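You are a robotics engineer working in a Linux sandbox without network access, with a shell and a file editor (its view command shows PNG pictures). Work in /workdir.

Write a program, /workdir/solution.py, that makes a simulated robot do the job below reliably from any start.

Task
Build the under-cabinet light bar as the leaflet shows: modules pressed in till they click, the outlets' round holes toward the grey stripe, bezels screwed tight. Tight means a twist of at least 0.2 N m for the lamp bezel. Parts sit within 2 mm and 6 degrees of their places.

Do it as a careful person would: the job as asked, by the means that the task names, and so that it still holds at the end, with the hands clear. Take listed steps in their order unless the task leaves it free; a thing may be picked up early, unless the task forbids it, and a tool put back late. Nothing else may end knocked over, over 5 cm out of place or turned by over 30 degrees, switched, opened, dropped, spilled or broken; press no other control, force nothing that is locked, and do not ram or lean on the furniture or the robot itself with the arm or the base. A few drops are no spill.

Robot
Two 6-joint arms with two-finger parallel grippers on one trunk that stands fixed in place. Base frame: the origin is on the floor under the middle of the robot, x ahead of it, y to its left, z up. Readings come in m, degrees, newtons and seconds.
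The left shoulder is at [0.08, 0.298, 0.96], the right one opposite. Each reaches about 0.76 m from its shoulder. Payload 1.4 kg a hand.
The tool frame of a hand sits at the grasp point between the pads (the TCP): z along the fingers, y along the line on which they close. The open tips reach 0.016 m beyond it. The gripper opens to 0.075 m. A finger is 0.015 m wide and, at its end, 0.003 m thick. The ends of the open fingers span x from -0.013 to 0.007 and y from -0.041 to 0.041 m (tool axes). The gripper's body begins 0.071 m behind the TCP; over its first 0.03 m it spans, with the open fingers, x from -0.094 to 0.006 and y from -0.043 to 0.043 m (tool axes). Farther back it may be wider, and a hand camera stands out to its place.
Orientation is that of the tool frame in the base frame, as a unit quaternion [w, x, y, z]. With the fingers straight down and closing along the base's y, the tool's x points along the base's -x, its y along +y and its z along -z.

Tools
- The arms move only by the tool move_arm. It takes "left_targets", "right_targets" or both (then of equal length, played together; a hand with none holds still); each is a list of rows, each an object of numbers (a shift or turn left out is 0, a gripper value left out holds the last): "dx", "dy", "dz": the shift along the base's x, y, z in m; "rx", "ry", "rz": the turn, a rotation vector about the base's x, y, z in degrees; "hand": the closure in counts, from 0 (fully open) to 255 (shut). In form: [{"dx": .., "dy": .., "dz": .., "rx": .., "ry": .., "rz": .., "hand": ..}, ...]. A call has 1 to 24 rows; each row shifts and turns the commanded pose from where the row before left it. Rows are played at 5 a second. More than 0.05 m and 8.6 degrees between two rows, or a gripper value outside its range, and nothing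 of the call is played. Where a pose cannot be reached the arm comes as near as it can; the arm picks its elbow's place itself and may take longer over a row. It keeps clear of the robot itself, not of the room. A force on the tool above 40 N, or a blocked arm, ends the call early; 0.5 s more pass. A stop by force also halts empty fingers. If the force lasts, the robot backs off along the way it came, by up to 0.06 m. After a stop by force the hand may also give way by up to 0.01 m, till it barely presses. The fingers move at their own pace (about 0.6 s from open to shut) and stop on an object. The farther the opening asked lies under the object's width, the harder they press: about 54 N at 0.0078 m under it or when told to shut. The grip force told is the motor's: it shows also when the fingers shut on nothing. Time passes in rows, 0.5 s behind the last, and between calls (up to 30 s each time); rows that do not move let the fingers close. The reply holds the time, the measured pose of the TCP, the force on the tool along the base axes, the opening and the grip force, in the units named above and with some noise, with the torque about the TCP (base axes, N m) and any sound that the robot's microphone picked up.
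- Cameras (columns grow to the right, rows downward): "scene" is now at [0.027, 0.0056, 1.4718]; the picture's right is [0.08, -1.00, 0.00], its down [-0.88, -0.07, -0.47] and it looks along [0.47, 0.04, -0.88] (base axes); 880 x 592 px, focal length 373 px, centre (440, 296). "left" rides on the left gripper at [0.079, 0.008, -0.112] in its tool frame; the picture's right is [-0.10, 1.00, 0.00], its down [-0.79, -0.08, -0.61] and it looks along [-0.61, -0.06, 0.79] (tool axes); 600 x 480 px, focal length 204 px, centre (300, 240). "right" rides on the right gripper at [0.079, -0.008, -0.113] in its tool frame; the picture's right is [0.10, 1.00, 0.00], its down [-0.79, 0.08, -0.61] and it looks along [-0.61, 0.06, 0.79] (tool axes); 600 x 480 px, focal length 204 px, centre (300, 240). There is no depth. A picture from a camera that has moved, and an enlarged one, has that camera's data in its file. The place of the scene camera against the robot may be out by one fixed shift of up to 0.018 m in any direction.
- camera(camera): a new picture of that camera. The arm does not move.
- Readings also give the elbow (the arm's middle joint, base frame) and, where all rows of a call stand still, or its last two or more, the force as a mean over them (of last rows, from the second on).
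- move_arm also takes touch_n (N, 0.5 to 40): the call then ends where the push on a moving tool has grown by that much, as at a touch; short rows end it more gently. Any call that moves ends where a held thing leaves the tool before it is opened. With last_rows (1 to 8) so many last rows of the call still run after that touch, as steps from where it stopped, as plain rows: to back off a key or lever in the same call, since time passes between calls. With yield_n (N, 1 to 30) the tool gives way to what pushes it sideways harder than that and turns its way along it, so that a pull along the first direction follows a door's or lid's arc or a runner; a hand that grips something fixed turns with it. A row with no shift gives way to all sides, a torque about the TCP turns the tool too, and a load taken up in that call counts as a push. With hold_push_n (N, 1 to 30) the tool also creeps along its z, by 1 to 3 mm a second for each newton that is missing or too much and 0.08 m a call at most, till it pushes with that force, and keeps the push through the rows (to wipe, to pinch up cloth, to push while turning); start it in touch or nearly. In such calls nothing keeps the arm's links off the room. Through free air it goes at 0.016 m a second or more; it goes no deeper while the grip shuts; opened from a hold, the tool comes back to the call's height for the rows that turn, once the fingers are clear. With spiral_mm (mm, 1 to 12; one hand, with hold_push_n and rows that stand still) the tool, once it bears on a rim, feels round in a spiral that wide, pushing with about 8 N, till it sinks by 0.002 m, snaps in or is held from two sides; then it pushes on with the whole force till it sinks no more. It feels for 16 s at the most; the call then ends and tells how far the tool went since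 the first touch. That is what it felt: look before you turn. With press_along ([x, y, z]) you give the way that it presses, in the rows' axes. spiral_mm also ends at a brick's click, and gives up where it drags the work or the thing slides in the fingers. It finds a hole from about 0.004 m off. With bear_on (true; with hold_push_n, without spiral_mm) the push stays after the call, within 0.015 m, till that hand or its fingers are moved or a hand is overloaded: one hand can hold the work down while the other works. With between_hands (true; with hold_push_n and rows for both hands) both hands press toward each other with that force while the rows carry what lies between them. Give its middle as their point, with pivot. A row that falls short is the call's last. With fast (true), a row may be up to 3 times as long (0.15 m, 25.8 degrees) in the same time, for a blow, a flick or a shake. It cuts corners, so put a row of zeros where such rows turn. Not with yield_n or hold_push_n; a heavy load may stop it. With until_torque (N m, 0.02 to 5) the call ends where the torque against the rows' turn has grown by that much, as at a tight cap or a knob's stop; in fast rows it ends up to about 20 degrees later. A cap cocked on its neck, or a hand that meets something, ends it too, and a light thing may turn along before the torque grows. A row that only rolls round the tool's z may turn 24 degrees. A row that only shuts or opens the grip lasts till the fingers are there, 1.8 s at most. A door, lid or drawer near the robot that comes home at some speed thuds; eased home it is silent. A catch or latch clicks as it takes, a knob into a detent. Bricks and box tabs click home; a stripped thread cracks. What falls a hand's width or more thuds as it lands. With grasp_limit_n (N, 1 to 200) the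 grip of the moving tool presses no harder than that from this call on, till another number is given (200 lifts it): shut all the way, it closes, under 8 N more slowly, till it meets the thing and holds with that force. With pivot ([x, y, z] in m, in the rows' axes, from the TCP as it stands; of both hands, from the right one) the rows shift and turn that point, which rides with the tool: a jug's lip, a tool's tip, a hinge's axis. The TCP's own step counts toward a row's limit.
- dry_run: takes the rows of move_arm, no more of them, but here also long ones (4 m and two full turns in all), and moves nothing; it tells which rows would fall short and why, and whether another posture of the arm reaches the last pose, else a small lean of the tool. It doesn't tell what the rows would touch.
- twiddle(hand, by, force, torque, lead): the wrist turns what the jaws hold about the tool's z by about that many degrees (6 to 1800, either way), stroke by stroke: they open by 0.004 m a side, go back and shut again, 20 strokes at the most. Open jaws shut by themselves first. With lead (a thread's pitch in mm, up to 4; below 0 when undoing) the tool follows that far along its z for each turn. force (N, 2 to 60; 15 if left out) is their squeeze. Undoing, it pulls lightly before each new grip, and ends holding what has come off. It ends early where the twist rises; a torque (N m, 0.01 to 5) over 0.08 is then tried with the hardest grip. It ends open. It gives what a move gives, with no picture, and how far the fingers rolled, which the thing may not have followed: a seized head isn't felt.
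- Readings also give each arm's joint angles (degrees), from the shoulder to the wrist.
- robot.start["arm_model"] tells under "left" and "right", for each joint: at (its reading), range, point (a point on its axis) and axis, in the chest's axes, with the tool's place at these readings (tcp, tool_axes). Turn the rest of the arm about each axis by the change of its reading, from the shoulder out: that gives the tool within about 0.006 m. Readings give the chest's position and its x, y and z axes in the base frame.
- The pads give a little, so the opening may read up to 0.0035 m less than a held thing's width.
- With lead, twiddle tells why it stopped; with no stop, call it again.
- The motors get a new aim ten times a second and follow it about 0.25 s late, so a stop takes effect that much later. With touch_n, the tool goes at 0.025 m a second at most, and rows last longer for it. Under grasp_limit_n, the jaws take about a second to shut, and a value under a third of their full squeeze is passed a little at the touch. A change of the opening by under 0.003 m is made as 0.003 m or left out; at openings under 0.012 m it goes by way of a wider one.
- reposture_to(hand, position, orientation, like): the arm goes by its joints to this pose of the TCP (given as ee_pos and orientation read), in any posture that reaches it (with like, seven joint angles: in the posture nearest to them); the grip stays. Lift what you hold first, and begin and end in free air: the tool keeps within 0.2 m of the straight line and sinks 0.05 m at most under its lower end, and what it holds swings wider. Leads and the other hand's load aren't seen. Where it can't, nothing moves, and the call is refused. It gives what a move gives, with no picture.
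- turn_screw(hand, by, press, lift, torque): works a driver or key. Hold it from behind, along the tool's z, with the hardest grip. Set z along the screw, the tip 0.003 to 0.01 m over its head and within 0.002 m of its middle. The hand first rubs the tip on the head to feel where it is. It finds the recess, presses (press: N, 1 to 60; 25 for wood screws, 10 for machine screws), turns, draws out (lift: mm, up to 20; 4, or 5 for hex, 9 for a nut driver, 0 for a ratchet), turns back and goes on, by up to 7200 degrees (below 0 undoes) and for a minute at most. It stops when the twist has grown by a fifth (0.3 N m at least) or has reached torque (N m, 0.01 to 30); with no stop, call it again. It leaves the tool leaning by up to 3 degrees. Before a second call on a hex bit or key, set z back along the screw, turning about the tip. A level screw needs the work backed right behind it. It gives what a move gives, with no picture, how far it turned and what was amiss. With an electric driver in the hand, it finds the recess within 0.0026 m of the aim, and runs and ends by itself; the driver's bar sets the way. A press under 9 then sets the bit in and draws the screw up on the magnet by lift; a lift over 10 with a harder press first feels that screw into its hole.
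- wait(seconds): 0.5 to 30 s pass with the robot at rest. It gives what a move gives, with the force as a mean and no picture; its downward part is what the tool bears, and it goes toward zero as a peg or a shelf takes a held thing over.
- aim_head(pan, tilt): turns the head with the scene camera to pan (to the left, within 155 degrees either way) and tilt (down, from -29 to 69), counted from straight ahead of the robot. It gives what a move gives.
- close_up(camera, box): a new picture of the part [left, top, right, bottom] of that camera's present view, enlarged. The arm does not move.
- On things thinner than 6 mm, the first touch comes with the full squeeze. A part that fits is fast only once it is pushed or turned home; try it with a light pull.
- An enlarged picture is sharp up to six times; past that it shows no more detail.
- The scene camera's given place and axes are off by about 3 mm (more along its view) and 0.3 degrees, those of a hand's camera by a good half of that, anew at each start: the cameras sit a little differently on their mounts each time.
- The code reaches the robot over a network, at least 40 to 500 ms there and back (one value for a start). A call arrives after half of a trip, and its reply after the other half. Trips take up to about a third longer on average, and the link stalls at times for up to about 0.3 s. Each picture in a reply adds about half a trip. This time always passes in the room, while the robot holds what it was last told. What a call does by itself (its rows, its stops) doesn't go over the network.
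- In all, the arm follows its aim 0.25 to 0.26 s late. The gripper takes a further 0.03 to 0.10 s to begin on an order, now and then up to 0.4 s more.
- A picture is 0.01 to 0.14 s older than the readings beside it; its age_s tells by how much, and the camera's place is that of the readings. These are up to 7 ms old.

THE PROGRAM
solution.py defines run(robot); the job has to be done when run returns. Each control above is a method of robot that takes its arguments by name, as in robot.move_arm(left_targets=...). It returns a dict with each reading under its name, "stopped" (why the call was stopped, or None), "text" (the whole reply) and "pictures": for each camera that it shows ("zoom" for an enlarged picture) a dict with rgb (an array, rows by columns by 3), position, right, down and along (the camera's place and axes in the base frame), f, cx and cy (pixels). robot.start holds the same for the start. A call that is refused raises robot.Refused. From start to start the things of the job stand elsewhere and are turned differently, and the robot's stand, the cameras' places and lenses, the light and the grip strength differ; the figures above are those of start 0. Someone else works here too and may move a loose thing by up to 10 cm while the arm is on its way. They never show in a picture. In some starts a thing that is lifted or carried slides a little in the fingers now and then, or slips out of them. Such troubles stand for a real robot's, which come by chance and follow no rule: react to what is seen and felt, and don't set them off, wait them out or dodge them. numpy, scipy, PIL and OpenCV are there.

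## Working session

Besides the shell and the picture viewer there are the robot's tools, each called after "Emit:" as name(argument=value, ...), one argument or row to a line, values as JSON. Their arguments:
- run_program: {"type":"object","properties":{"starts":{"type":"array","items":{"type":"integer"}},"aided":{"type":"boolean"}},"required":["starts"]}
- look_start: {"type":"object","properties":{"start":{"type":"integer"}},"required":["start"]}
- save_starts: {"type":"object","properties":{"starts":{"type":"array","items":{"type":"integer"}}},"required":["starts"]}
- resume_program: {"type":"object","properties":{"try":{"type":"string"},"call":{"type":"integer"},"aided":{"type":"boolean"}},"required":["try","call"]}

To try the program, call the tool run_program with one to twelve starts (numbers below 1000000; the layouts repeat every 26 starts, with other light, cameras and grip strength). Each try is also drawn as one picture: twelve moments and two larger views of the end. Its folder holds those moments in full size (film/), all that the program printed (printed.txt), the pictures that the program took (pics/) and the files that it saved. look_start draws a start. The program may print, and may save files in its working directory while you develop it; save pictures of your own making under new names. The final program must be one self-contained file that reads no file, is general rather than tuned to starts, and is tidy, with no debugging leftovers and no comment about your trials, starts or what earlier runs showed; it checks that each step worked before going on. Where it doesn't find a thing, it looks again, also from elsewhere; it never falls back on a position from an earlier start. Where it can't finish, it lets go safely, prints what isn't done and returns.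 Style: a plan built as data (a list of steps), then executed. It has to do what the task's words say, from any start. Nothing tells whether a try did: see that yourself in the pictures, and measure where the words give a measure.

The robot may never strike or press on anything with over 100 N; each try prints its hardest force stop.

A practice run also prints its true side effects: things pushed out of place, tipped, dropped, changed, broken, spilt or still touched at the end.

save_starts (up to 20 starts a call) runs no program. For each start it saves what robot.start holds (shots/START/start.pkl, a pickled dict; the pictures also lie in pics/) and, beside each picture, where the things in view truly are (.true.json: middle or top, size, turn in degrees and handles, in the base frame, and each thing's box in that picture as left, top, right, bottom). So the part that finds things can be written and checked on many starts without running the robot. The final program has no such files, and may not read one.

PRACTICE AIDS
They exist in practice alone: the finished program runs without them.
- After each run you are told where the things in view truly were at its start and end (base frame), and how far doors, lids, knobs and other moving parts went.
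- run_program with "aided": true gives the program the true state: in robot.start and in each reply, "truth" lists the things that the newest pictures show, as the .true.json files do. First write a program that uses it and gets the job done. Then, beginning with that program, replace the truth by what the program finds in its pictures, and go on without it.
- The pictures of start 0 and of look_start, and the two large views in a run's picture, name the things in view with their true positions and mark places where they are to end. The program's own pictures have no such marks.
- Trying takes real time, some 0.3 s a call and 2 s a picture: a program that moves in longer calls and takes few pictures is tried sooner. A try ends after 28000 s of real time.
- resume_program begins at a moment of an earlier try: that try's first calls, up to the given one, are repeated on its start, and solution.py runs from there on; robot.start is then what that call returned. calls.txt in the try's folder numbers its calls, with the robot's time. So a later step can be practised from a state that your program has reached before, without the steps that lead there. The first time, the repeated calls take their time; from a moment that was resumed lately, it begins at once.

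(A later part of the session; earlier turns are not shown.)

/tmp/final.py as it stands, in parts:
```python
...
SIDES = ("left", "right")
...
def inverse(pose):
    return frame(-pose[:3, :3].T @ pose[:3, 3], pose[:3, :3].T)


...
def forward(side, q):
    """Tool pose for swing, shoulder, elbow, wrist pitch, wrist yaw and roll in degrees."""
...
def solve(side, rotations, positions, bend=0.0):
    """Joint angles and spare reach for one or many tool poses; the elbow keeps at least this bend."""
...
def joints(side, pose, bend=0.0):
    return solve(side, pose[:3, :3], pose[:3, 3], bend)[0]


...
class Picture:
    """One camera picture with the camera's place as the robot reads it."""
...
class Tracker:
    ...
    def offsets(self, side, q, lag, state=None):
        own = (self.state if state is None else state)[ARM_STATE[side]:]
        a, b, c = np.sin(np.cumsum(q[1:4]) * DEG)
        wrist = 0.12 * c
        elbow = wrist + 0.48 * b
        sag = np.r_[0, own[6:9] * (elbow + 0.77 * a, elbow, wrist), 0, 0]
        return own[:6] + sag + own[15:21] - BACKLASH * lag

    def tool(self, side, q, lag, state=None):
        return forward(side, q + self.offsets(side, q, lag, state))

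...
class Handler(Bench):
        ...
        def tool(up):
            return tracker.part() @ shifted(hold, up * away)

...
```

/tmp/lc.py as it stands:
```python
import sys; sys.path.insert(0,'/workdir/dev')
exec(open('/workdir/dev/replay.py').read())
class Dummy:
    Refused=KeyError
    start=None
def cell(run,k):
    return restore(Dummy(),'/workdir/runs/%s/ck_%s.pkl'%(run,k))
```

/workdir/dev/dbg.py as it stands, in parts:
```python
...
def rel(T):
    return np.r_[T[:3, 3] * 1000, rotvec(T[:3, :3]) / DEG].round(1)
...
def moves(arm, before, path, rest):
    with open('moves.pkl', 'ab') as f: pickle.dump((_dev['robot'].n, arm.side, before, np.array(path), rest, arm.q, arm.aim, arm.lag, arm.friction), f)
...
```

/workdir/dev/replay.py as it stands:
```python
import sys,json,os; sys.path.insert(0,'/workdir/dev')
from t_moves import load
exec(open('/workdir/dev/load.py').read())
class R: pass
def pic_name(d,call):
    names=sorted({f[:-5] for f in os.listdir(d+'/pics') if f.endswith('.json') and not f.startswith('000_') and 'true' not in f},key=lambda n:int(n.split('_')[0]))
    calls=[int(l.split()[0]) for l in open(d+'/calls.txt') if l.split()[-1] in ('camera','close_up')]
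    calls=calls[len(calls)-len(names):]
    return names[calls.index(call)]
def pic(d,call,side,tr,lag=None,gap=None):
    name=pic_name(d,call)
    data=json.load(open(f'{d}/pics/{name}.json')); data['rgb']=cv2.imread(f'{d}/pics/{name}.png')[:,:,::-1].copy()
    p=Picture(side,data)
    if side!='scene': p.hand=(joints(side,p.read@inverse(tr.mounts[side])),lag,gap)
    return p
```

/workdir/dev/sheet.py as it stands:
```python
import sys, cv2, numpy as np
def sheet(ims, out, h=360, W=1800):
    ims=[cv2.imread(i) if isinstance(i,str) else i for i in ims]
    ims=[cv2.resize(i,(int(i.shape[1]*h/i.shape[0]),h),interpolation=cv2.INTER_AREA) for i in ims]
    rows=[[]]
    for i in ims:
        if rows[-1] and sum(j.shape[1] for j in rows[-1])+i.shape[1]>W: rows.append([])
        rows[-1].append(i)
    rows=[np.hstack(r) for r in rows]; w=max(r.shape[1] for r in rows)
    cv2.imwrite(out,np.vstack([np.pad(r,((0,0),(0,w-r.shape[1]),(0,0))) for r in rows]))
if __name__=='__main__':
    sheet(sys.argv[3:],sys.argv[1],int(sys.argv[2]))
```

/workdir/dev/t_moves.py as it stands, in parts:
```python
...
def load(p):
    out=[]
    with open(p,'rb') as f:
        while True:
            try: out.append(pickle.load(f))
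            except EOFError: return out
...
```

```bash
cd /workdir && cat > /tmp/j.py <<'E'
import re,glob,numpy as np
S=[]
for f in sorted(glob.glob('/workdir/runs/03[0-9]_start*/out.txt')):
    last=None
    for l in open(f):
        m=re.match(r' *(\d+)   look .* bar ([\d.]+) \[(.*)\]',l)
        h=re.match(r' *(\d+) head: .*\[(.*)\]$',l)
        if h: last=np.array(h[2].split(),float)
        if m:
            b=np.array(m[3].split(),float); S.append(float(m[2]))
            if last is not None and (np.hypot(*(b-last)[:2])>4.5 or abs(b-last)[2]>1.2): print(f[14:26],m[1],m[2],(b-last).round(1))
            last=b
print(np.percentile(S,(1,2,5,10,25,50)),len(S))
E
python /tmp/j.py; grep -h "in?" runs/03[246]_start*/out.txt | wc -l; for d in runs/03[246]_start*; do awk '/=====/{s=$3" "$4} /in\?/{gsub(/[\[\]]/," "); a=sqrt($3*$3+$4*$4); if (a>2 && $5<12) print FILENAME, s, $0}' $d/out.txt; done | cut -c1-150
```

```text
030_start0/o 53 0.88 [ 1.5 -6.7  0.6]
030_start0/o 478 0.61 [-2.3  4.3 -0.2]
030_start0/o 524 0.71 [ 4.1 -2.4  0.4]
030_start2/o 423 0.75 [-4.  -3.7  0.5]
030_start2/o 434 0.68 [ 4.3  2.1 -0.4]
030_start2/o 462 0.69 [-3.9  4.9 -0.2]
030_start2/o 473 0.71 [ 3.  -4.4 -0.1]
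030_start3/o 897 0.69 [ 4.8  0.9 -0.3]
030_start7/o 237 0.79 [ 3.8 -2.5 -0.7]
030_start7/o 262 0.92 [-2.8  4.4  0.6]
032_start1/o 628 0.78 [-1.9 27.1 -0.3]
032_start1/o 689 0.64 [-4.8 -0.2  0.2]
032_start4/o 844 0.77 [ 0.2 -6.7 -0.2]
032_start4/o 871 0.74 [ 0.2 -6.8 -0.2]
032_start4/o 1021 0.87 [ 0.5 -7.3 -0.3]
032_start4/o 1044 0.88 [-0.1 -7.  -0.2]
032_start4/o 1102 0.88 [ 0.1 -7.  -0.2]
032_start5/o 36 0.73 [ 2.2 -5.8 -0.5]
032_start5/o 41 0.69 [ -1.3 -11.1  -0.8]
032_start5/o 54 0.87 [-0.5  8.4  0.6]
032_start5/o 479 0.80 [ 0.7 -5.6  0.5]
032_start5/o 772 0.69 [-6.6 -1.   1.7]
032_start9/o 583 0.77 [-1.  16.1 -0.1]
032_start9/o 622 0.89 [ 0.  12.1 -0.4]
032_start9/o 990 0.56 [3.2 1.1 1.3]
035_start26/ 493 0.67 [-6.6  1.   0.2]
035_start26/ 503 0.66 [-19.8  -5.2  -1. ]
036_start36/ 86 0.85 [ 4.9 -1.6 -0.2]
036_start38/ 500 0.00 [-3.555e+02 -2.740e+02 -2.000e-01]
036_start52/ 35 0.71 [-1.2  7.4 -0.6]
036_start52/ 57 0.93 [ 1.5 -5.2  0.4]
036_start52/ 505 0.63 [-3.  15.1 -0.8]
[0.   0.   0.59 0.69 0.77 0.85] 1345
177
runs/032_start1/out.txt middle lens  737   in?  -0.7  2.2  3.1  5.6  3.2 -0.2 
runs/032_start1/out.txt middle lens  755   in?  -0.8  2.8  3.2  5.3  3.5 -0.3 
runs/032_start1/out.txt middle lens  773   in?  -1.   2.7  3.7  5.7  2.6  0.3 
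runs/036_start36/out.txt left end   86   in?  -4.1  0.8  6.7  0.   0.3  0.1 
runs/036_start37/out.txt second outlet  258   in?   0.3  2.4  0.3  0.1 -0.1 -0.3 
runs/036_start38/out.txt switch   356   in?  -2.7 -0.2  1.8 -1.   2.3  1.1 
runs/036_start38/out.txt switch   369   in?  -2.8 -0.5  1.8 -0.4  3.3  1.3 
runs/036_start38/out.txt switch   428   in?  -2.9 -0.6  2.8 -0.7  4.8  1.5 
runs/036_start38/out.txt switch   446   in?  -3.1 -1.   1.8 -0.9  4.7  1.4 
runs/036_start52/out.txt left reflector  551   in?  -2.4  0.7  5.5 -0.   0.   0.1 
runs/036_start52/out.txt left reflector  568   in?  -2.5 -0.3  5.4 -0.3  0.3 -0.1 
runs/036_start52/out.txt left reflector  573   in?  -2.4 -0.2  5.2 -1.4 -0.8  0.  
runs/036_start52/out.txt left reflector  590   in?  -2.3 -3.   5.3  0.   0.2 -0.1 
runs/036_start52/out.txt left reflector  629   in?  -4.1 -1.2  5.6 -0.   0.1  0.  
```

```bash
cd /workdir && for x in "032_start1 600 632" "032_start9 556 625" "032_start5 30 56" "036_start52 30 58" "032_start4 835 848"; do set -- $x; echo "## $1"; awk -v a=$2 -v b=$3 '$1+0>=a && $1+0<=b' runs/$1/out.txt | grep "bar \|=====\|choose\|head\|in?" | cut -c1-150; done
```

```text
## 032_start1
 600   look 0.92 [2.2 3.5 0.1 0.  0.  0. ] bar 0.75 [520.3  86.6   2. ]
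 622 head: bar 0.65 [520.1  68.9   1.6] [520.6  55.2   2. ]
 622 ===== left lens
 622 choose lens [ 340.3 -127.2    0. ] left [  0.  54. 300.  15.   0.]
 628   look 0.89 [-0.6 -2.8  0.1  0.   0.   0. ] bar 0.78 [518.7  82.3   1.7]
## 032_start9
 556   look 0.81 [0.6 7.9 0.1 0.  0.  0. ] bar 0.91 [577.8  90.2   2.1]
 577 head: bar 0.68 [577.5  72.8   1.7] [577.4  58.3   2. ]
 577 ===== left reflector
 583   look 0.56 [-0.4 -5.7  0.2  0.   0.   0. ] bar 0.77 [576.4  74.4   1.9]
 605 choose reflector [393.5 260.1   0. ] left [  0.  54. 350.  15.   0.]
 611   look 0.89 [-0.9 -3.5  0.1  0.   0.   0. ] bar 0.80 [576.1  75.2   2. ]
 622   look 0.86 [ 0.  -0.7  0.3 -0.4 -0.2  0. ] bar 0.89 [576.1  87.3   1.6]
## 032_start5
  30 head: bar 0.91 [522.4 -79.3   0. ] [522.4 -79.9   0. ]
  30 ===== left end cover
  30 choose cover [576.6 230.1 -90. ] left [ 2.3 36.   0.  21.   0. ]
  36   look 0.67 [-16.1   0.1  -0.1   0.    0.    0.1] bar 0.73 [524.6 -85.7  -0.5]
  36 choose cover [576.7 246.2 -89.9] left [ 2.3 36.   0.  18.   0. ]
  41   look 0.59 [ 5.2  2.3 -0.   0.   0.   0.3] bar 0.69 [523.3 -96.8  -1.3]
  54   look 0.78 [ 5.1 -2.1 -2.   0.1  0.9 -0.6] bar 0.87 [522.8 -88.4  -0.7]
## 036_start52
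  30 head: bar 0.94 0.94 [526.7 117.7  -0.3] [526.7 117.6  -0.3]
  30 ===== left end cover
  30 choose cover [322.7 381.9 166.8] left [  7.1  36.  180.    0.    0. ]
  35   look 0.74 [-0.3 -3.4  0.   0.   0.  -0.2] bar 0.71 [525.5 125.   -0.9]
  51 choose cover [286.9 318.8 -79.8] left [ 0.7 36.   0.   9.   0. ]
  57   look 0.79 [ 3.7 -0.7 -0.   0.   0.   0. ] bar 0.93 [527.  119.8  -0.5]
## 032_start4
 838 head: bar 0.87 [531.9 -37.   -1.2] [531.7 -30.5  -1. ]
 838 ===== middle bezel
 838 choose bezel [302.8 137.6   0. ] right [ 0.4 72.  60.  21.   0. ]
 844   look 0.90 [2.4 0.6 0.1 0.  0.  0. ] bar 0.77 [531.9 -37.2  -1.2]
```

```bash
cd /workdir && grep -H -A6 " drag " runs/0[23]*/out.txt | cut -c1-190 | head -40; grep -H "^[a-zA-Z].*: " runs/03[2-6]_start*/out.txt | grep -v 035_ | cut -c1-130 | sort | uniq -c
```

```text
runs/032_start5/out.txt: 451 drag right -3.9 [ 776.5 -357.1  760.8  -73.9   95.   -24.5] [-34.9   2.8  -0. ]
runs/032_start5/out.txt- 457   look 0.79 [-2.6 -5.  -0.   0.   0.   0. ] bar 0.85 [522.7 -81.2  -0.4]
runs/032_start5/out.txt- 457   sighted lens [-2.6 -5.  -0.   0.   0.   0. ] facing 1.00
runs/032_start5/out.txt- 457   settle [  4.4 -14.   20.6]
runs/032_start5/out.txt- 458   settle [ 0.6 -0.7  0.9]
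runs/032_start5/out.txt- 460   touch [ 0.5 -1.4 -2.8]
runs/032_start5/out.txt- 461   drawn [-32.7   1.5  -3.7]
      1 runs/032_start1/out.txt:left lens: the fingers didn't get hold of the lens
      2 runs/032_start4/out.txt:middle bezel: the right arm was stopped: stopped in row 5 (right hand): the held thing left the tool; the 
      1 runs/032_start4/out.txt:right bezel: the right lens needs another look
      2 runs/032_start4/out.txt:right lens: the lens lies askew
      1 runs/032_start9/out.txt:left reflector: the left arm was stopped: stopped in row 5 (left hand): the held thing left the tool; the 
      9 runs/034_start10/out.txt:left reflector: the bezel isn't between the fingers
      1 runs/034_start10/out.txt:second outlet: the outlet isn't where it was
      8 runs/034_start11/out.txt:first outlet: the left arm didn't get where it was sent
      1 runs/034_start11/out.txt:first outlet: the left arm was stopped: stopped in row 6 (left hand): the held thing left the tool; the c
      1 runs/034_start6/out.txt:left end cover: the left arm was stopped: stopped in row 5 (left hand): the held thing left the tool; the 
      1 runs/034_start8/out.txt:left reflector: the reflector isn't where it was
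      2 runs/034_start8/out.txt:middle bezel: the bezel isn't between the fingers
      1 runs/036_start36/out.txt:USB module: the usb isn't where it was
      9 runs/036_start36/out.txt:left lamp: it isn't clear how the bezel lies
      2 runs/036_start38/out.txt:switch: the left arm didn't get where it was sent
      1 runs/036_start38/out.txt:switch: the right arm didn't get where it was sent
      1 runs/036_start38/out.txt:switch: the right hand doesn't come to rest where it should
      1 runs/036_start38/out.txt:switch: the switch doesn't go into its seat
      1 runs/036_start38/out.txt:switch: the switch isn't where it was
      3 runs/036_start38/out.txt:switch: there is no room to set the switch down
      3 runs/036_start38/out.txt:withdrawing: there is no room to set the switch down
      1 runs/036_start52/out.txt:left reflector: the reflector doesn't go into its seat
      8 runs/036_start52/out.txt:left reflector: there is no room to set the reflector down
      3 runs/036_start52/out.txt:withdrawing: there is no room to set the reflector down
```

```bash
cd /workdir && awk '$1+0>=30 && $1+0<=190' runs/036_start36/out.txt | cut -c1-150 | head -150
```

```text
  30 head: bar 0.92 0.92 [589.2 -38.8  -1.1] [589.2 -38.6  -1.1]
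  30 survey 18 cover(370,181)? cover(471,-353) outlet(701,-104) outlet(493,88) usb(708,-363) switch(571,-383) lamp(343,55) lamp(431,362) lamp(451,212)
  30 CKPT 0 t=45
  30 ===== left end cover
  30 choose cover [ 370.1  181.9 -126.8] left [ 3.3 36.   0.  18.   0. ]
  34   look 0.61 [-1.9  1.1 -0.1  0.   0.   0. ] bar 0.94 [590.6 -40.9  -1.3]
  34   sighted cover [-1.9  1.1 -0.1  0.   0.   0. ] facing 1.00
  34 choose cover [ 372.2  182.8 -126.7] left [ 3.5 36.   0.  18.   0. ]
  40   look 0.86 [-0.4  0.   0.   0.   0.   0.1] bar 0.95 [590.6 -41.1  -1.3]
  40   sighted cover [-0.4  0.   0.   0.   0.   0.1] facing 0.00
  40   settle [-0.4  4.6 18.3]
  41   settle [0.8 2.1 0.4]
  43   look 0.87 [-0.4 -0.   0.   0.   0.   0.1]
  43   settle [ 0.8  0.3 -0.9]
  44   shut 14.8
  46   look 0.75 [ 1.1 -0.2 -0.6  0.6 -0.4 -0. ]
  46   mount cost 0.9 held [ 0.1  0.6  1.1  0.5  0.1 -0.2]
  52   look 0.73 [ 1.2 -0.2 -0.6  0.6 -0.4  0.2] bar 0.87 [591.8 -41.8  -1.4]
  53   settle [1.1 0.1 4.2]
  54   settle [0.8 0.3 1.6]
  56   bear [-4.8 -1.3 26.7 -0.2 -6.6 -0.3] [-0.  -1.8 -3. ]
  57   bear [-0.9 -1.6 26.6 -0.1 -6.9 -0.3] [ 1.6 -1.8 -3. ]
  58   bear [ 4.3 -1.2 26.8 -0.  -7.9 -0.2] [ 2.3 -1.9 -3. ]
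  59   bear [-2.7  2.1  9.9  1.6  0.9 -0.2] [-0.  -1.8 -3. ]
  62   look 0.75 [-0.  -0.4 -0.6 -0.  -2.3 -0.2] bar 0.84 [595.3 -43.5  -1.7]
  62   in? [12.2  0.2 28.6  0.4 -5.2 -0.1]
  68   look 0.83 [ 1.  -0.5 -0.6  0.   0.1  0.2] bar 0.87 [593.2 -43.1  -1.4]
  69   settle [-2.5  2.2 -7.8]
  71   settle [-1.3  1.2 -2. ]
  73   bear [-8.  -1.9 20.9 -0.2 -6.2 -0.3] [-0.1 -1.8 -3. ]
  74   bear [-1.8 -1.9 20.9  0.  -6.8 -0.1] [ 1.5 -1.8 -3. ]
  75   bear [-1.2 -2.  21.  -0.  -6.9 -0.2] [ 2.2 -1.9 -3. ]
  76   bear [ 1.7 -2.3 20.8  0.1 -7.5 -0.1] [ 2.9 -1.9 -3. ]
  77   bear [ 1.7 -2.4 20.8 -0.  -7.5 -0.1] [ 3.6 -1.9 -3. ]
  78   bear [ 2.4 -2.5 20.8 -0.  -7.6 -0.1] [ 4.3 -1.9 -3. ]
  79   bear [-6.7 -0.   7.5  1.3  1.5 -0.4] [ 1.1 -1.8 -3. ]
  82   look 0.91 [ 0.5 -0.5 -0.1 -0.2  0.4  0.1] bar 0.85 [597.1 -44.9  -2.1]
  82   in? [-0.1  0.2 17.3  0.7 -1.1  0.3]
  83   sunk [ 2.9 -0.7 10.8 -0.2 -0.4  0.1] 2.5
  86   look 0.90 [ 0.5 -0.5 -0.  -0.2  0.4  0.1] bar 0.85 [602.  -46.5  -2.3]
  86   in? [-4.1  0.8  6.7  0.   0.3  0.1]
  90   look 0.82 [ 0.9 -0.6 -0.5 -0.3 -0.1  0.3] bar 0.76 [601.2 -46.5  -1.7]
  91   settle [-1.6  1.4  3.4]
  92   settle [ 3.5 -1.7  6.3]
  93   settle [ 4.1 -1.5  6.9]
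  94   settle [ 4.4 -1.4  6. ]
  95   settle [ 2.  -0.7  2.1]
  97   bear [ -7.  -11.9  29.5  -1.8  -6.8  -1. ] [-0.1 -1.8 -3. ]
  98   bear [ -4.9 -12.4  30.2  -1.9  -6.9  -0.9] [ 1.5 -1.9 -3. ]
  99   bear [ -4.6 -12.5  30.4  -1.9  -7.1  -0.9] [ 2.2 -1.9 -3. ]
 100   bear [  2.3 -13.9  31.8  -2.2  -8.5  -0.9] [ 2.9 -1.9 -3. ]
 101   bear [-18.8 -11.8   0.2  -0.7   2.8  -1.1] [-0.1 -1.8 -3. ]
 104   look 0.87 [-0.  -0.5  0.2 -0.4  1.9  0.3] bar 0.88 [599.3 -44.9  -1.7]
 104   in? [ 11.5 -19.9  30.9  -2.3  -1.6  -1.2]
 110   look 0.81 [ 0.4 -0.6 -0.4  0.1  1.5  0.2] bar 0.89 [596.  -45.1  -1.6]
 111   settle [3.3 1.1 2.7]
 112   settle [1.4 0.4 0.5]
 114   bear [-8.2 -0.4 21.1 -0.3 -6.3 -0.1] [-0.1 -1.8 -3. ]
 115   bear [-5.6 -1.2 21.  -0.3 -6.5 -0.1] [ 1.5 -1.8 -3. ]
 116   bear [-5.  -1.1 21.3 -0.3 -6.5  0. ] [ 2.2 -1.9 -3. ]
 117   bear [ 1.6 -1.3 16.9 -0.2 -7.8  0. ] [ 2.9 -1.9 -3. ]
 118   bear [-2.5 -0.4  8.4  1.1  0.3 -0.3] [-0.1 -1.8 -3. ]
 121   look 0.93 [ 0.1 -0.5  0.1 -0.3  1.4  0.2] bar 0.85 [596.7 -45.4  -1.9]
 121   in? [ 0.3  0.3 13.1  0.6 -0.7  0.3]
 127   look 0.56 [-0.1  0.6 -1.8  1.6 -0.1  0.2] bar 0.88 [599.3 -46.1  -1.8]
 127   sits [-0.1  0.6  0.2  1.6 -0.1  0.2]
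 127 CKPT 1 t=216
 127 ===== right end cover
 127 choose cover [ 471.2 -353.2   45. ] right [ 7.2 36.   0.   0.   0. ]
 135   look 0.74 [-2.  -7.   0.   0.   0.   0.4] bar 0.72 [597.4 -47.6  -2.1]
 135   sighted cover [-2.  -7.   0.   0.   0.   0.4] facing -0.00
 135   settle [ 5.6  7.1 17.2]
 136   settle [-0.8  0.9 -0.2]
 138   look 0.74 [-2.2 -7.1 -0.   0.   0.   0.5]
 138   settle [ 1.1 -1.6  2.1]
 139   settle [ 0.2 -1.3  0.3]
 140   shut 14.8
 142   look 0.80 [-1.1 -0.  -0.1 -0.8  0.   0.6]
 142   mount cost 1005.4 held [-0.1 -0.5  1.  -0.8  0.1  0.6]
 146   look 0.81 [-1.2 -0.2 -0.  -0.6  0.   0.4]
 150   set down [-1.3  1.9  1.3  0.4 -0.  -0.2]
 151 choose cover [ 301.4 -118.2  129.8] right [  0.9  36.  180.   18.    0. ]
 157   look 0.79 [-8.8  2.4  0.   0.   0.  -1.2] bar 0.84 [596.5 -48.   -2.3]
 157   sighted cover [-8.8  2.4  0.   0.   0.  -1.2] facing 0.00
 157   settle [-5.6 -3.1 13.5]
 158   settle [1.1 0.8 0.5]
 160   look 0.92 [-8.6  2.2  0.   0.   0.  -1.2]
 160   settle [0.1 0.1 0.4]
 161   shut 14.7
 163   look 0.93 [-0.2 -0.3 -0.4  0.  -0.   0.1]
 163   mount cost 0.1 held [-0.  -0.3 -0.3 -0.   0.1  0.1]
 168   look 0.90 [-0.2 -0.5 -0.5 -0.2 -0.1 -0.1] bar 0.92 [594.4 -48.8  -2.6]
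 169   settle [-0.6  0.8 -1. ]
 171   bear [-6.9  2.3 21.4  0.5 -6.2  0.4] [ 0.1  1.8 -3. ]
 172   bear [-3.7  1.8 21.2  0.4 -6.5  0.4] [ 1.7  1.7 -3. ]
 173   bear [-3.2  1.8 21.3  0.4 -6.6  0.4] [ 2.4  1.7 -3. ]
 174   bear [ 1.4  1.7 19.3  0.3 -7.5  0.3] [ 3.1  1.7 -3. ]
 175   bear [ 1.7  1.7 19.3  0.3 -7.5  0.3] [ 3.8  1.6 -3. ]
 176   bear [ 0.4  1.5  8.1 -0.5 -0.4  0.4] [ 1.3  1.7 -3. ]
 179   look 0.87 [-0.5 -0.4 -0.8  0.   0.3  0.3] bar 0.95 [593.2 -49.   -2.4]
 179   in? [-0.9  0.6  8.7  1.1  0.7  0.2]
 185   look 0.81 [-0.2  0.3 -2.   0.5  0.1 -0.1] bar 0.90 [592.5 -49.7  -2.3]
 185   sits [-0.2  0.3 -0.   0.5  0.1 -0.1]
 185 CKPT 2 t=327
 185 ===== first outlet
 185 choose outlet [493.2  88.   49.9] left [  7.1  56.  270.    6.    0. ]
```

```bash
cd /workdir && python dev/sheet.py /tmp/s.png 400 runs/036_start36/fits/0052_look.jpg runs/036_start36/fits/0062_look.jpg runs/036_start36/fits/0104_look.jpg; cat > /tmp/c.py <<'E'
exec(open('/tmp/lc.py').read())
d='/workdir/runs/036_start36'
c=cell('036_start36','1'); tr=c.tracker
for n in (51,61,67,81,85,89,103,109,120,126):
    p=pic(d,n,'left',tr,np.zeros(6),0.015); q=p.hand[0]; t=q+tr.offsets('left',q,np.zeros(6)); T=forward('left',t)
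    print(n,q,t,'spare %.1f'%(solve('left',T[:3,:3],T[:3,3])[1]*1000),rel(T)[:3])
with open(d+'/moves.pkl','rb') as f:
    while True:
        try: m=pickle.load(f)
        except EOFError: break
        if 47<=m[0]<=128: print(m[0],'goal',m[3][-1],'got',m[5],'aim',m[6])
E
python /tmp/c.py
```

```text
51 [-12.7  54.2  49.5  57.   -7.9 -12.4] [-12.9  54.5  48.5  52.   -4.3 -11. ] spare 45.5 [590.3 183.  820.3]
61 [-13.   70.   20.8  74.   -7.9 -12. ] [-13.1  70.4  19.8  69.   -4.2 -10.6] spare 7.7 [612.  175.5 807.7]
67 [-12.7  59.   38.4  64.8  -7.9 -11.9] [-12.9  59.4  37.5  59.8  -4.2 -10.5] spare 27.3 [600.4 181.1 826.6]
81 [-13.4  68.7  25.7  71.8  -8.2 -11.9] [-13.5  69.1  24.7  66.8  -4.5 -10.5] spare 11.9 [603.  175.  796.4]
85 [-13.   73.2  17.9  75.3  -7.2 -11.8] [-13.1  73.6  16.9  70.3  -3.5 -10.3] spare 5.6 [609.1 174.3 790.7]
89 [-13.2  54.7  46.3  58.1  -8.3 -11.3] [-13.3  55.   45.3  53.2  -4.6  -9.9] spare 39.8 [599.3 178.5 831.5]
103 [-14.1  71.3  18.   74.7  -6.  -12.3] [-14.3  71.7  17.   69.7  -2.3 -10.9] spare 5.7 [613.  157.5 809.3]
109 [-13.1  54.2  50.7  54.4  -9.2 -11. ] [-13.2  54.6  49.7  49.5  -5.6  -9.6] spare 47.7 [594.7 183.8 816.5]
120 [-13.4  67.2  29.9  68.5  -8.3 -12.1] [-13.5  67.6  28.9  63.6  -4.6 -10.7] spare 16.4 [601.7 175.4 791.1]
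126 [-13.4  67.1  24.7  74.9  -8.3 -12.2] [-13.5  67.5  23.7  69.9  -4.7 -10.8] spare 11.0 [599.  176.1 814.4]
47 goal [-19.   22.5  94.8  74.7  13.5 107.1] got [-18.9  22.3  95.5  74.3  13.4 107. ] aim [-19.1  21.4  94.1  75.4  13.  106.3]
49 goal [-12.9  52.4  46.8  61.4  -7.8 -12. ] got [-13.   52.9  45.7  62.5  -7.9 -11.9] aim [-12.6  53.5  46.1  60.6  -8.3 -12.7]
50 goal [-12.7  54.2  50.   56.5  -7.8 -12.1] got [-12.8  54.2  49.4  57.   -7.9 -12.3] aim [-12.4  55.2  50.6  55.7  -7.9 -12.8]
53 goal [-12.6  55.   50.5  55.3  -7.8 -11.9] got [-12.7  54.9  50.4  55.3  -7.9 -11.9] aim [-12.4  56.1  51.2  54.4  -7.6 -11.1]
54 goal [-12.7  55.2  50.6  55.1  -7.8 -11.7] got [-12.8  54.9  50.8  54.8  -7.8 -11.7] aim [-12.6  56.3  51.3  54.2  -7.3 -11. ]
63 goal [-13.   69.9  20.3  74.5  -7.9 -11.9] got [-13.   71.9  16.5  76.4  -7.9 -12.2] aim [-13.3  70.6  19.6  75.4  -7.5 -12.7]
64 goal [-13.   67.2  18.1  79.5  -7.9 -12.2] got [-13.1  67.9  20.2  78.3  -8.  -12.5] aim [-13.3  66.2  18.6  80.1  -7.5 -13. ]
65 goal [-12.9  57.6  36.4  68.9  -7.9 -12. ] got [-12.8  56.7  37.7  67.7  -7.9 -11.9] aim [-12.7  56.4  36.9  68.2  -7.4 -11.2]
66 goal [-12.7  58.6  40.5  63.5  -7.8 -11.7] got [-12.8  59.   38.5  64.7  -7.9 -11.9] aim [-12.5  59.7  41.   62.9  -7.4 -11. ]
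69 goal [-12.8  54.8  51.   54.6  -8.3 -11.7] got [-12.9  56.   50.1  55.5  -8.4 -11.6] aim [-12.8  53.8  51.5  53.9  -8.8 -11. ]
70 goal [-13.1  54.2  50.3  55.8  -8.6 -11.8] got [-13.   54.8  50.7  55.3  -8.5 -11.7] aim [-13.3  53.   50.7  56.4  -9.1 -12.3]
71 goal [-13.2  54.8  51.1  54.7  -8.6 -12. ] got [-13.1  54.6  51.8  53.9  -8.6 -11.9] aim [-13.5  53.6  51.5  54.   -9.1 -12.8]
87 goal [-13.   70.7  18.4  78.3  -7.1 -11.7] got [-13.1  71.7  18.1  76.7  -7.5 -11.8] aim [-13.2  69.5  18.9  79.   -7.6 -12.5]
88 goal [-13.2  56.9  44.4  58.8  -8.4 -11.3] got [-13.2  54.8  46.2  58.2  -8.2 -11.3] aim [-13.5  55.7  44.9  58.   -8.9 -10.6]
91 goal [-13.2  56.   45.4  56.9  -8.6 -11.4] got [-13.2  56.8  44.2  58.5  -8.4 -11.3] aim [-13.5  57.2  44.9  56.   -9.1 -11.7]
92 goal [-13.4  56.7  45.3  56.7  -8.7 -11.7] got [-13.5  56.5  44.7  57.1  -8.8 -12. ] aim [-13.6  56.5  45.7  55.9  -9.2 -12.4]
93 goal [-13.4  56.7  45.7  56.8  -8.7 -11.8] got [-13.4  56.4  45.3  56.6  -8.8 -11.4] aim [-13.3  57.5  46.1  55.9  -8.7 -11.1]
94 goal [-13.2  56.9  45.7  56.8  -8.6 -11.5] got [-13.2  56.8  45.1  57.   -8.5 -11.5] aim [-13.   58.   46.1  57.4  -8.1 -11.3]
95 goal [-13.1  57.   45.8  57.   -8.4 -11.6] got [-13.2  57.2  45.2  57.3  -8.5 -11.4] aim [-12.9  58.1  46.2  57.8  -8.  -11.7]
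105 goal [-14.2  70.8  18.7  74.5  -5.9 -12.4] got [-14.3  72.2  16.   75.2  -6.  -12.5] aim [-14.4  69.7  19.2  73.6  -5.8 -13.1]
106 goal [-14.3  67.   18.7  77.7  -6.  -12.5] got [-14.3  67.5  20.1  78.1  -5.9 -12.6] aim [-14.5  65.7  19.2  78.6  -5.8 -13.2]
107 goal [-13.4  52.2  47.8  58.9  -9.1 -11.5] got [-13.6  49.6  49.6  57.6  -9.1 -11.5] aim [-13.1  50.8  48.3  58.1  -9.6 -10.8]
108 goal [-13.1  53.7  50.8  54.   -9.2 -11.3] got [-13.1  54.3  50.6  54.4  -9.2 -10.9] aim [-12.8  55.   51.3  53.2  -9.7 -10.6]
111 goal [-13.   53.7  53.6  52.   -8.7 -11.6] got [-13.   53.9  52.4  52.4  -8.6 -11.6] aim [-12.8  52.5  54.   51.2  -8.2 -12.3]
112 goal [-13.1  53.6  53.6  51.7  -8.5 -11.9] got [-13.3  53.9  52.9  52.1  -8.6 -12.2] aim [-13.3  52.4  54.   51.   -8.  -12.6]
124 goal [-13.3  66.3  24.9  74.4  -8.3 -12.1] got [-13.4  67.3  24.4  75.1  -8.3 -12.1] aim [-13.6  65.1  24.5  75.2  -8.  -12.7]
128 goal [-13.4  67.4  21.5  77.9  -8.3 -12.2] got [-13.4  67.3  22.9  77.1  -8.4 -12.2] aim [-13.6  66.1  21.1  78.6  -8.  -12.8]
```

View /tmp/s.png

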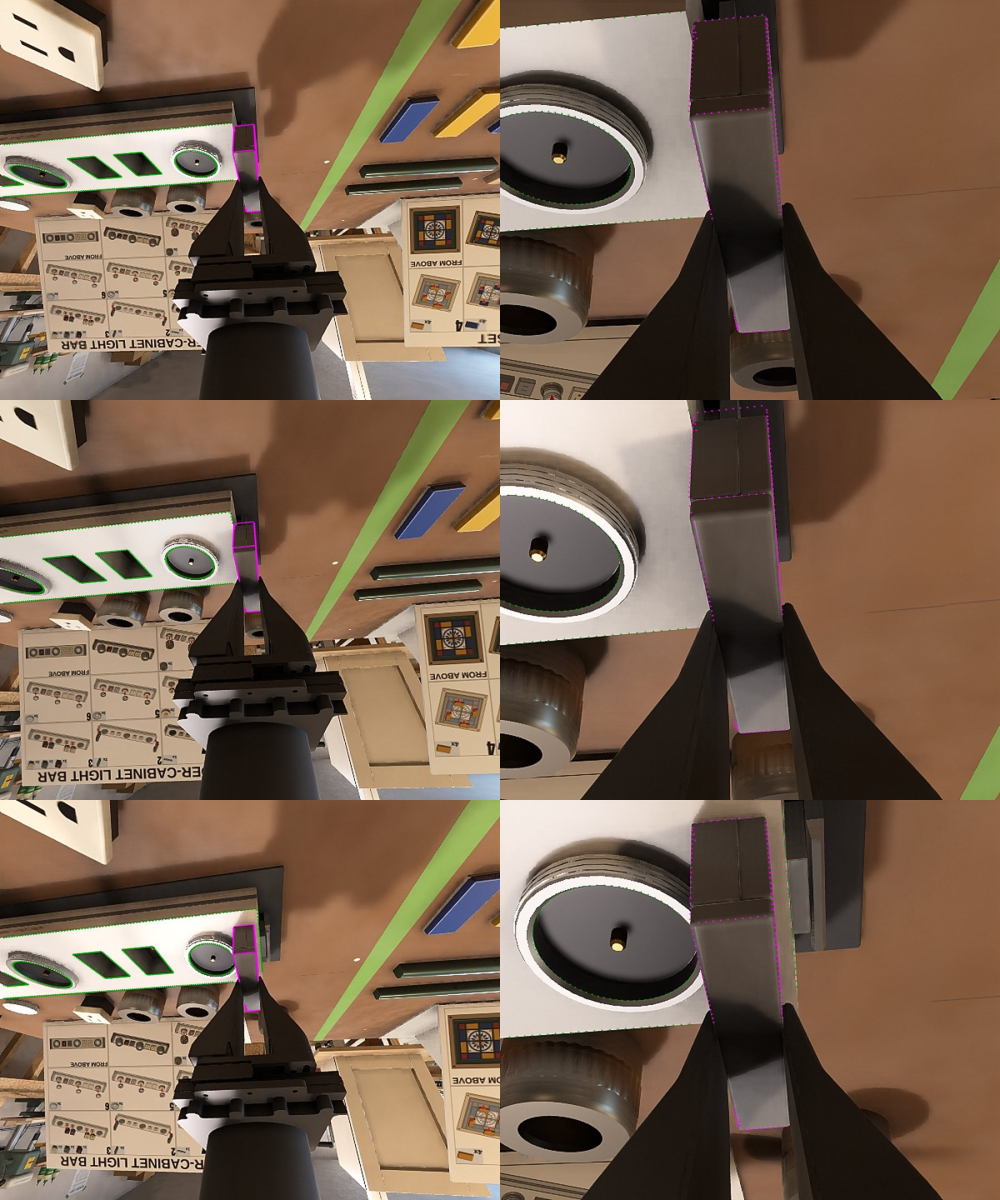

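```bash
cd /workdir && cat > dev/t_spare.py <<'E'
exec(open('/tmp/lc.py').read())
import re
rows=[]
for d in sorted(sum([glob.glob('/workdir/runs/%s_start*'%r) for r in sys.argv[1:]],[])):
    run=os.path.basename(d); tr=cell(run,'1').tracker; step=None; last=None; n_in=0; lines=open(d+'/out.txt').read().split('\n')
    for l in lines:
        if '=====' in l: step=l.split('===== ')[1]; n_in=0
        m=re.match(r' *(\d+)   (bear|sunk) \[([^\]]*)\]',l)
        if m: last=np.array(m[3].split(),float)
        m=re.match(r' *(\d+)   in\? \[([^\]]*)\]',l)
        if m:
            n=int(m[1]); off=np.array(m[2].split(),float); n_in+=1
            for back in (1,2,3):
                try: name=pic_name(d,n-back); side=[s for s in SIDES if s in name][0]; break
                except Exception: pass
            data=json.load(open(f'{d}/pics/{name}.json')); data['rgb']=np.zeros((8,8,3),np.uint8); p=Picture(side,data)
            q=joints(side,p.read@inverse(tr.mounts[side])); T=tr.tool(side,q,np.zeros(6))
            sp=solve(side,T[:3,:3],T[:3,3])[1]*1000
            rows.append((sp,run,n,step,n_in,np.degrees(np.arccos(-T[2,2])),off[:3],abs(off[2]-last[2])))
for r in sorted(rows,key=lambda r:r[0]):
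    if r[0]<30 or r[7]>3 or r[4]>1: print('%5.1f %s %4d %-16s try %d tilt %2.0f %s dz %.1f'%r)
for lo,hi in ((0,10),(10,16),(16,24),(24,40),(40,400)):
    s=[r for r in rows if lo<=r[0]<hi]; print(lo,hi,len(s),'retries',sum(r[4]>1 for r in s),'dz',np.percentile([r[7] for r in s],(50,90)))
E
python dev/t_spare.py 032 034 036
```

```text
  5.6 036_start36   86 left end cover   try 3 tilt 19 [-4.1  0.8  6.7] dz 4.1
  5.7 036_start36  104 left end cover   try 4 tilt 22 [ 11.5 -19.9  30.9] dz 30.7
  7.7 036_start36   62 left end cover   try 1 tilt 21 [12.2  0.2 28.6] dz 18.7
 11.9 036_start36   82 left end cover   try 2 tilt 20 [-0.1  0.2 17.3] dz 9.8
 16.4 036_start36  121 left end cover   try 5 tilt 20 [ 0.3  0.3 13.1] dz 4.7
 21.3 032_start9   95 left end cover   try 3 tilt 11 [-0.4  0.   9.7] dz 0.1
 24.2 032_start9   78 left end cover   try 2 tilt 13 [ 8.   0.1 29.5] dz 2.3
 25.7 032_start9  150 right end cover  try 1 tilt 22 [-0.9  0.9 13. ] dz 0.1
 26.2 034_start10  140 right end cover  try 1 tilt 15 [-0.3  1.1 11.7] dz 2.3
 26.5 032_start9   63 left end cover   try 1 tilt 13 [ 5.1 -0.2 29.5] dz 2.2
 26.9 034_start10   84 left end cover   try 1 tilt 21 [0.3 0.3 9.4] dz 0.3
 29.8 034_start8  611 right reflector  try 1 tilt 21 [-0.3  0.1  1.9] dz 3.2
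 31.2 036_start38   83 left end cover   try 2 tilt 11 [-0.   0.9 11. ] dz 1.3
 31.8 034_start8  150 right end cover  try 2 tilt 18 [-0.5  0.8 12.4] dz 1.3
 38.1 034_start6   98 left end cover   try 2 tilt  2 [ 5.2 -0.4 28.7] dz 2.1
 38.1 034_start6  150 left end cover   try 5 tilt  2 [-0.2  0.5 12.4] dz 0.2
 38.5 034_start6  133 left end cover   try 4 tilt  2 [ 3.9 -0.2 28.8] dz 1.6
 39.4 034_start8   73 left end cover   try 2 tilt 16 [-0.   0.8  9.3] dz 1.0
 39.5 034_start6  116 left end cover   try 3 tilt  2 [ 3.  -0.1 28.5] dz 0.8
 41.8 036_start38  441 switch           try 8 tilt 35 [-1.7 -1.6 19.2] dz 1.1
 43.5 036_start38  399 switch           try 4 tilt 35 [ 1.9 -1.3 21.3] dz 0.6
 48.3 036_start38  422 switch           try 6 tilt 37 [-1.6 -0.8 20.2] dz 1.4
 49.1 036_start38  382 switch           try 3 tilt 36 [-2.4 -1.2 20.5] dz 1.8
 52.2 036_start38  404 switch           try 5 tilt 36 [ 1.3 -1.6 21.7] dz 4.0
 52.4 032_start4   73 left end cover   try 2 tilt 13 [ 0.5  0.1 12.4] dz 0.1
 52.8 034_start10  393 switch           try 2 tilt 28 [ 1.4 -0.7  0.6] dz 0.9
 54.9 036_start37   91 left end cover   try 3 tilt 13 [ 5.8  1.  29.6] dz 2.3
 54.9 036_start37   73 left end cover   try 2 tilt 13 [ 5.1  0.3 29.6] dz 2.1
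 56.4 036_start38  428 switch           try 7 tilt 38 [-2.9 -0.6  2.8] dz 3.7
 56.9 032_start5  141 right end cover  try 2 tilt  7 [ 0.4  0.5 11.4] dz 0.2
 57.4 036_start38  369 switch           try 2 tilt 38 [-2.8 -0.5  1.8] dz 1.5
 57.6 036_start38  446 switch           try 9 tilt 38 [-3.1 -1.   1.8] dz 3.9
 59.1 036_start37  105 left end cover   try 4 tilt 12 [-0.3  1.2  9.4] dz 0.8
 65.6 034_start6  392 second outlet    try 2 tilt 28 [0.1 1.6 0.3] dz 0.7
 66.1 036_start37  182 right end cover  try 2 tilt 12 [0.7 1.  9.3] dz 1.0
 68.0 036_start52  607 left reflector   try 7 tilt 13 [ 0.2 -1.3  5.4] dz 1.0
 69.3 036_start52  590 left reflector   try 6 tilt 12 [-2.3 -3.   5.3] dz 0.7
 70.1 036_start52  612 left reflector   try 8 tilt 13 [-0.3 -0.6  5.3] dz 2.0
 70.5 034_start8  314 USB module       try 2 tilt 41 [-1.7  0.2  0.4] dz 1.3
 70.9 032_start9  353 USB module       try 2 tilt 45 [1.7 0.  1.5] dz 3.0
 71.4 036_start52  568 left reflector   try 4 tilt 13 [-2.5 -0.3  5.4] dz 0.8
 71.8 036_start52  551 left reflector   try 3 tilt 13 [-2.4  0.7  5.5] dz 1.0
 71.9 036_start52  573 left reflector   try 5 tilt 13 [-2.4 -0.2  5.2] dz 2.1
 72.4 036_start52  534 left reflector   try 2 tilt 14 [ 0.1 -1.1  5.5] dz 2.1
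 74.3 032_start4  660 middle lens      try 2 tilt 31 [-0.2 -0.5  1.1] dz 0.6
 74.5 036_start52  629 left reflector   try 9 tilt 14 [-4.1 -1.2  5.6] dz 1.4
 76.7 032_start9  349 USB module       try 1 tilt 46 [1.4 0.  5.9] dz 3.0
100.7 032_start5   87 left end cover   try 2 tilt 25 [0.6 0.8 7.5] dz 1.4
108.5 032_start1  737 middle lens      try 2 tilt 31 [-0.7  2.2  3.1] dz 1.7
125.6 032_start5  626 left lens        try 2 tilt 36 [0.1 0.7 1. ] dz 2.0
137.0 032_start1  755 middle lens      try 3 tilt 37 [-0.8  2.8  3.2] dz 1.1
164.0 032_start1  773 middle lens      try 4 tilt 44 [-1.   2.7  3.7] dz 1.5
187.6 032_start1  789 middle lens      try 5 tilt 50 [-0.3  0.1  1.2] dz 1.6
0 10 3 retries 2 dz [18.7 28.3]
10 16 1 retries 1 dz [9.8 9.8]
16 24 2 retries 2 dz [2.4 4.2]
24 40 30 retries 8 dz [1.1 2.3]
40 400 141 retries 33 dz [0.9 1.8]
```

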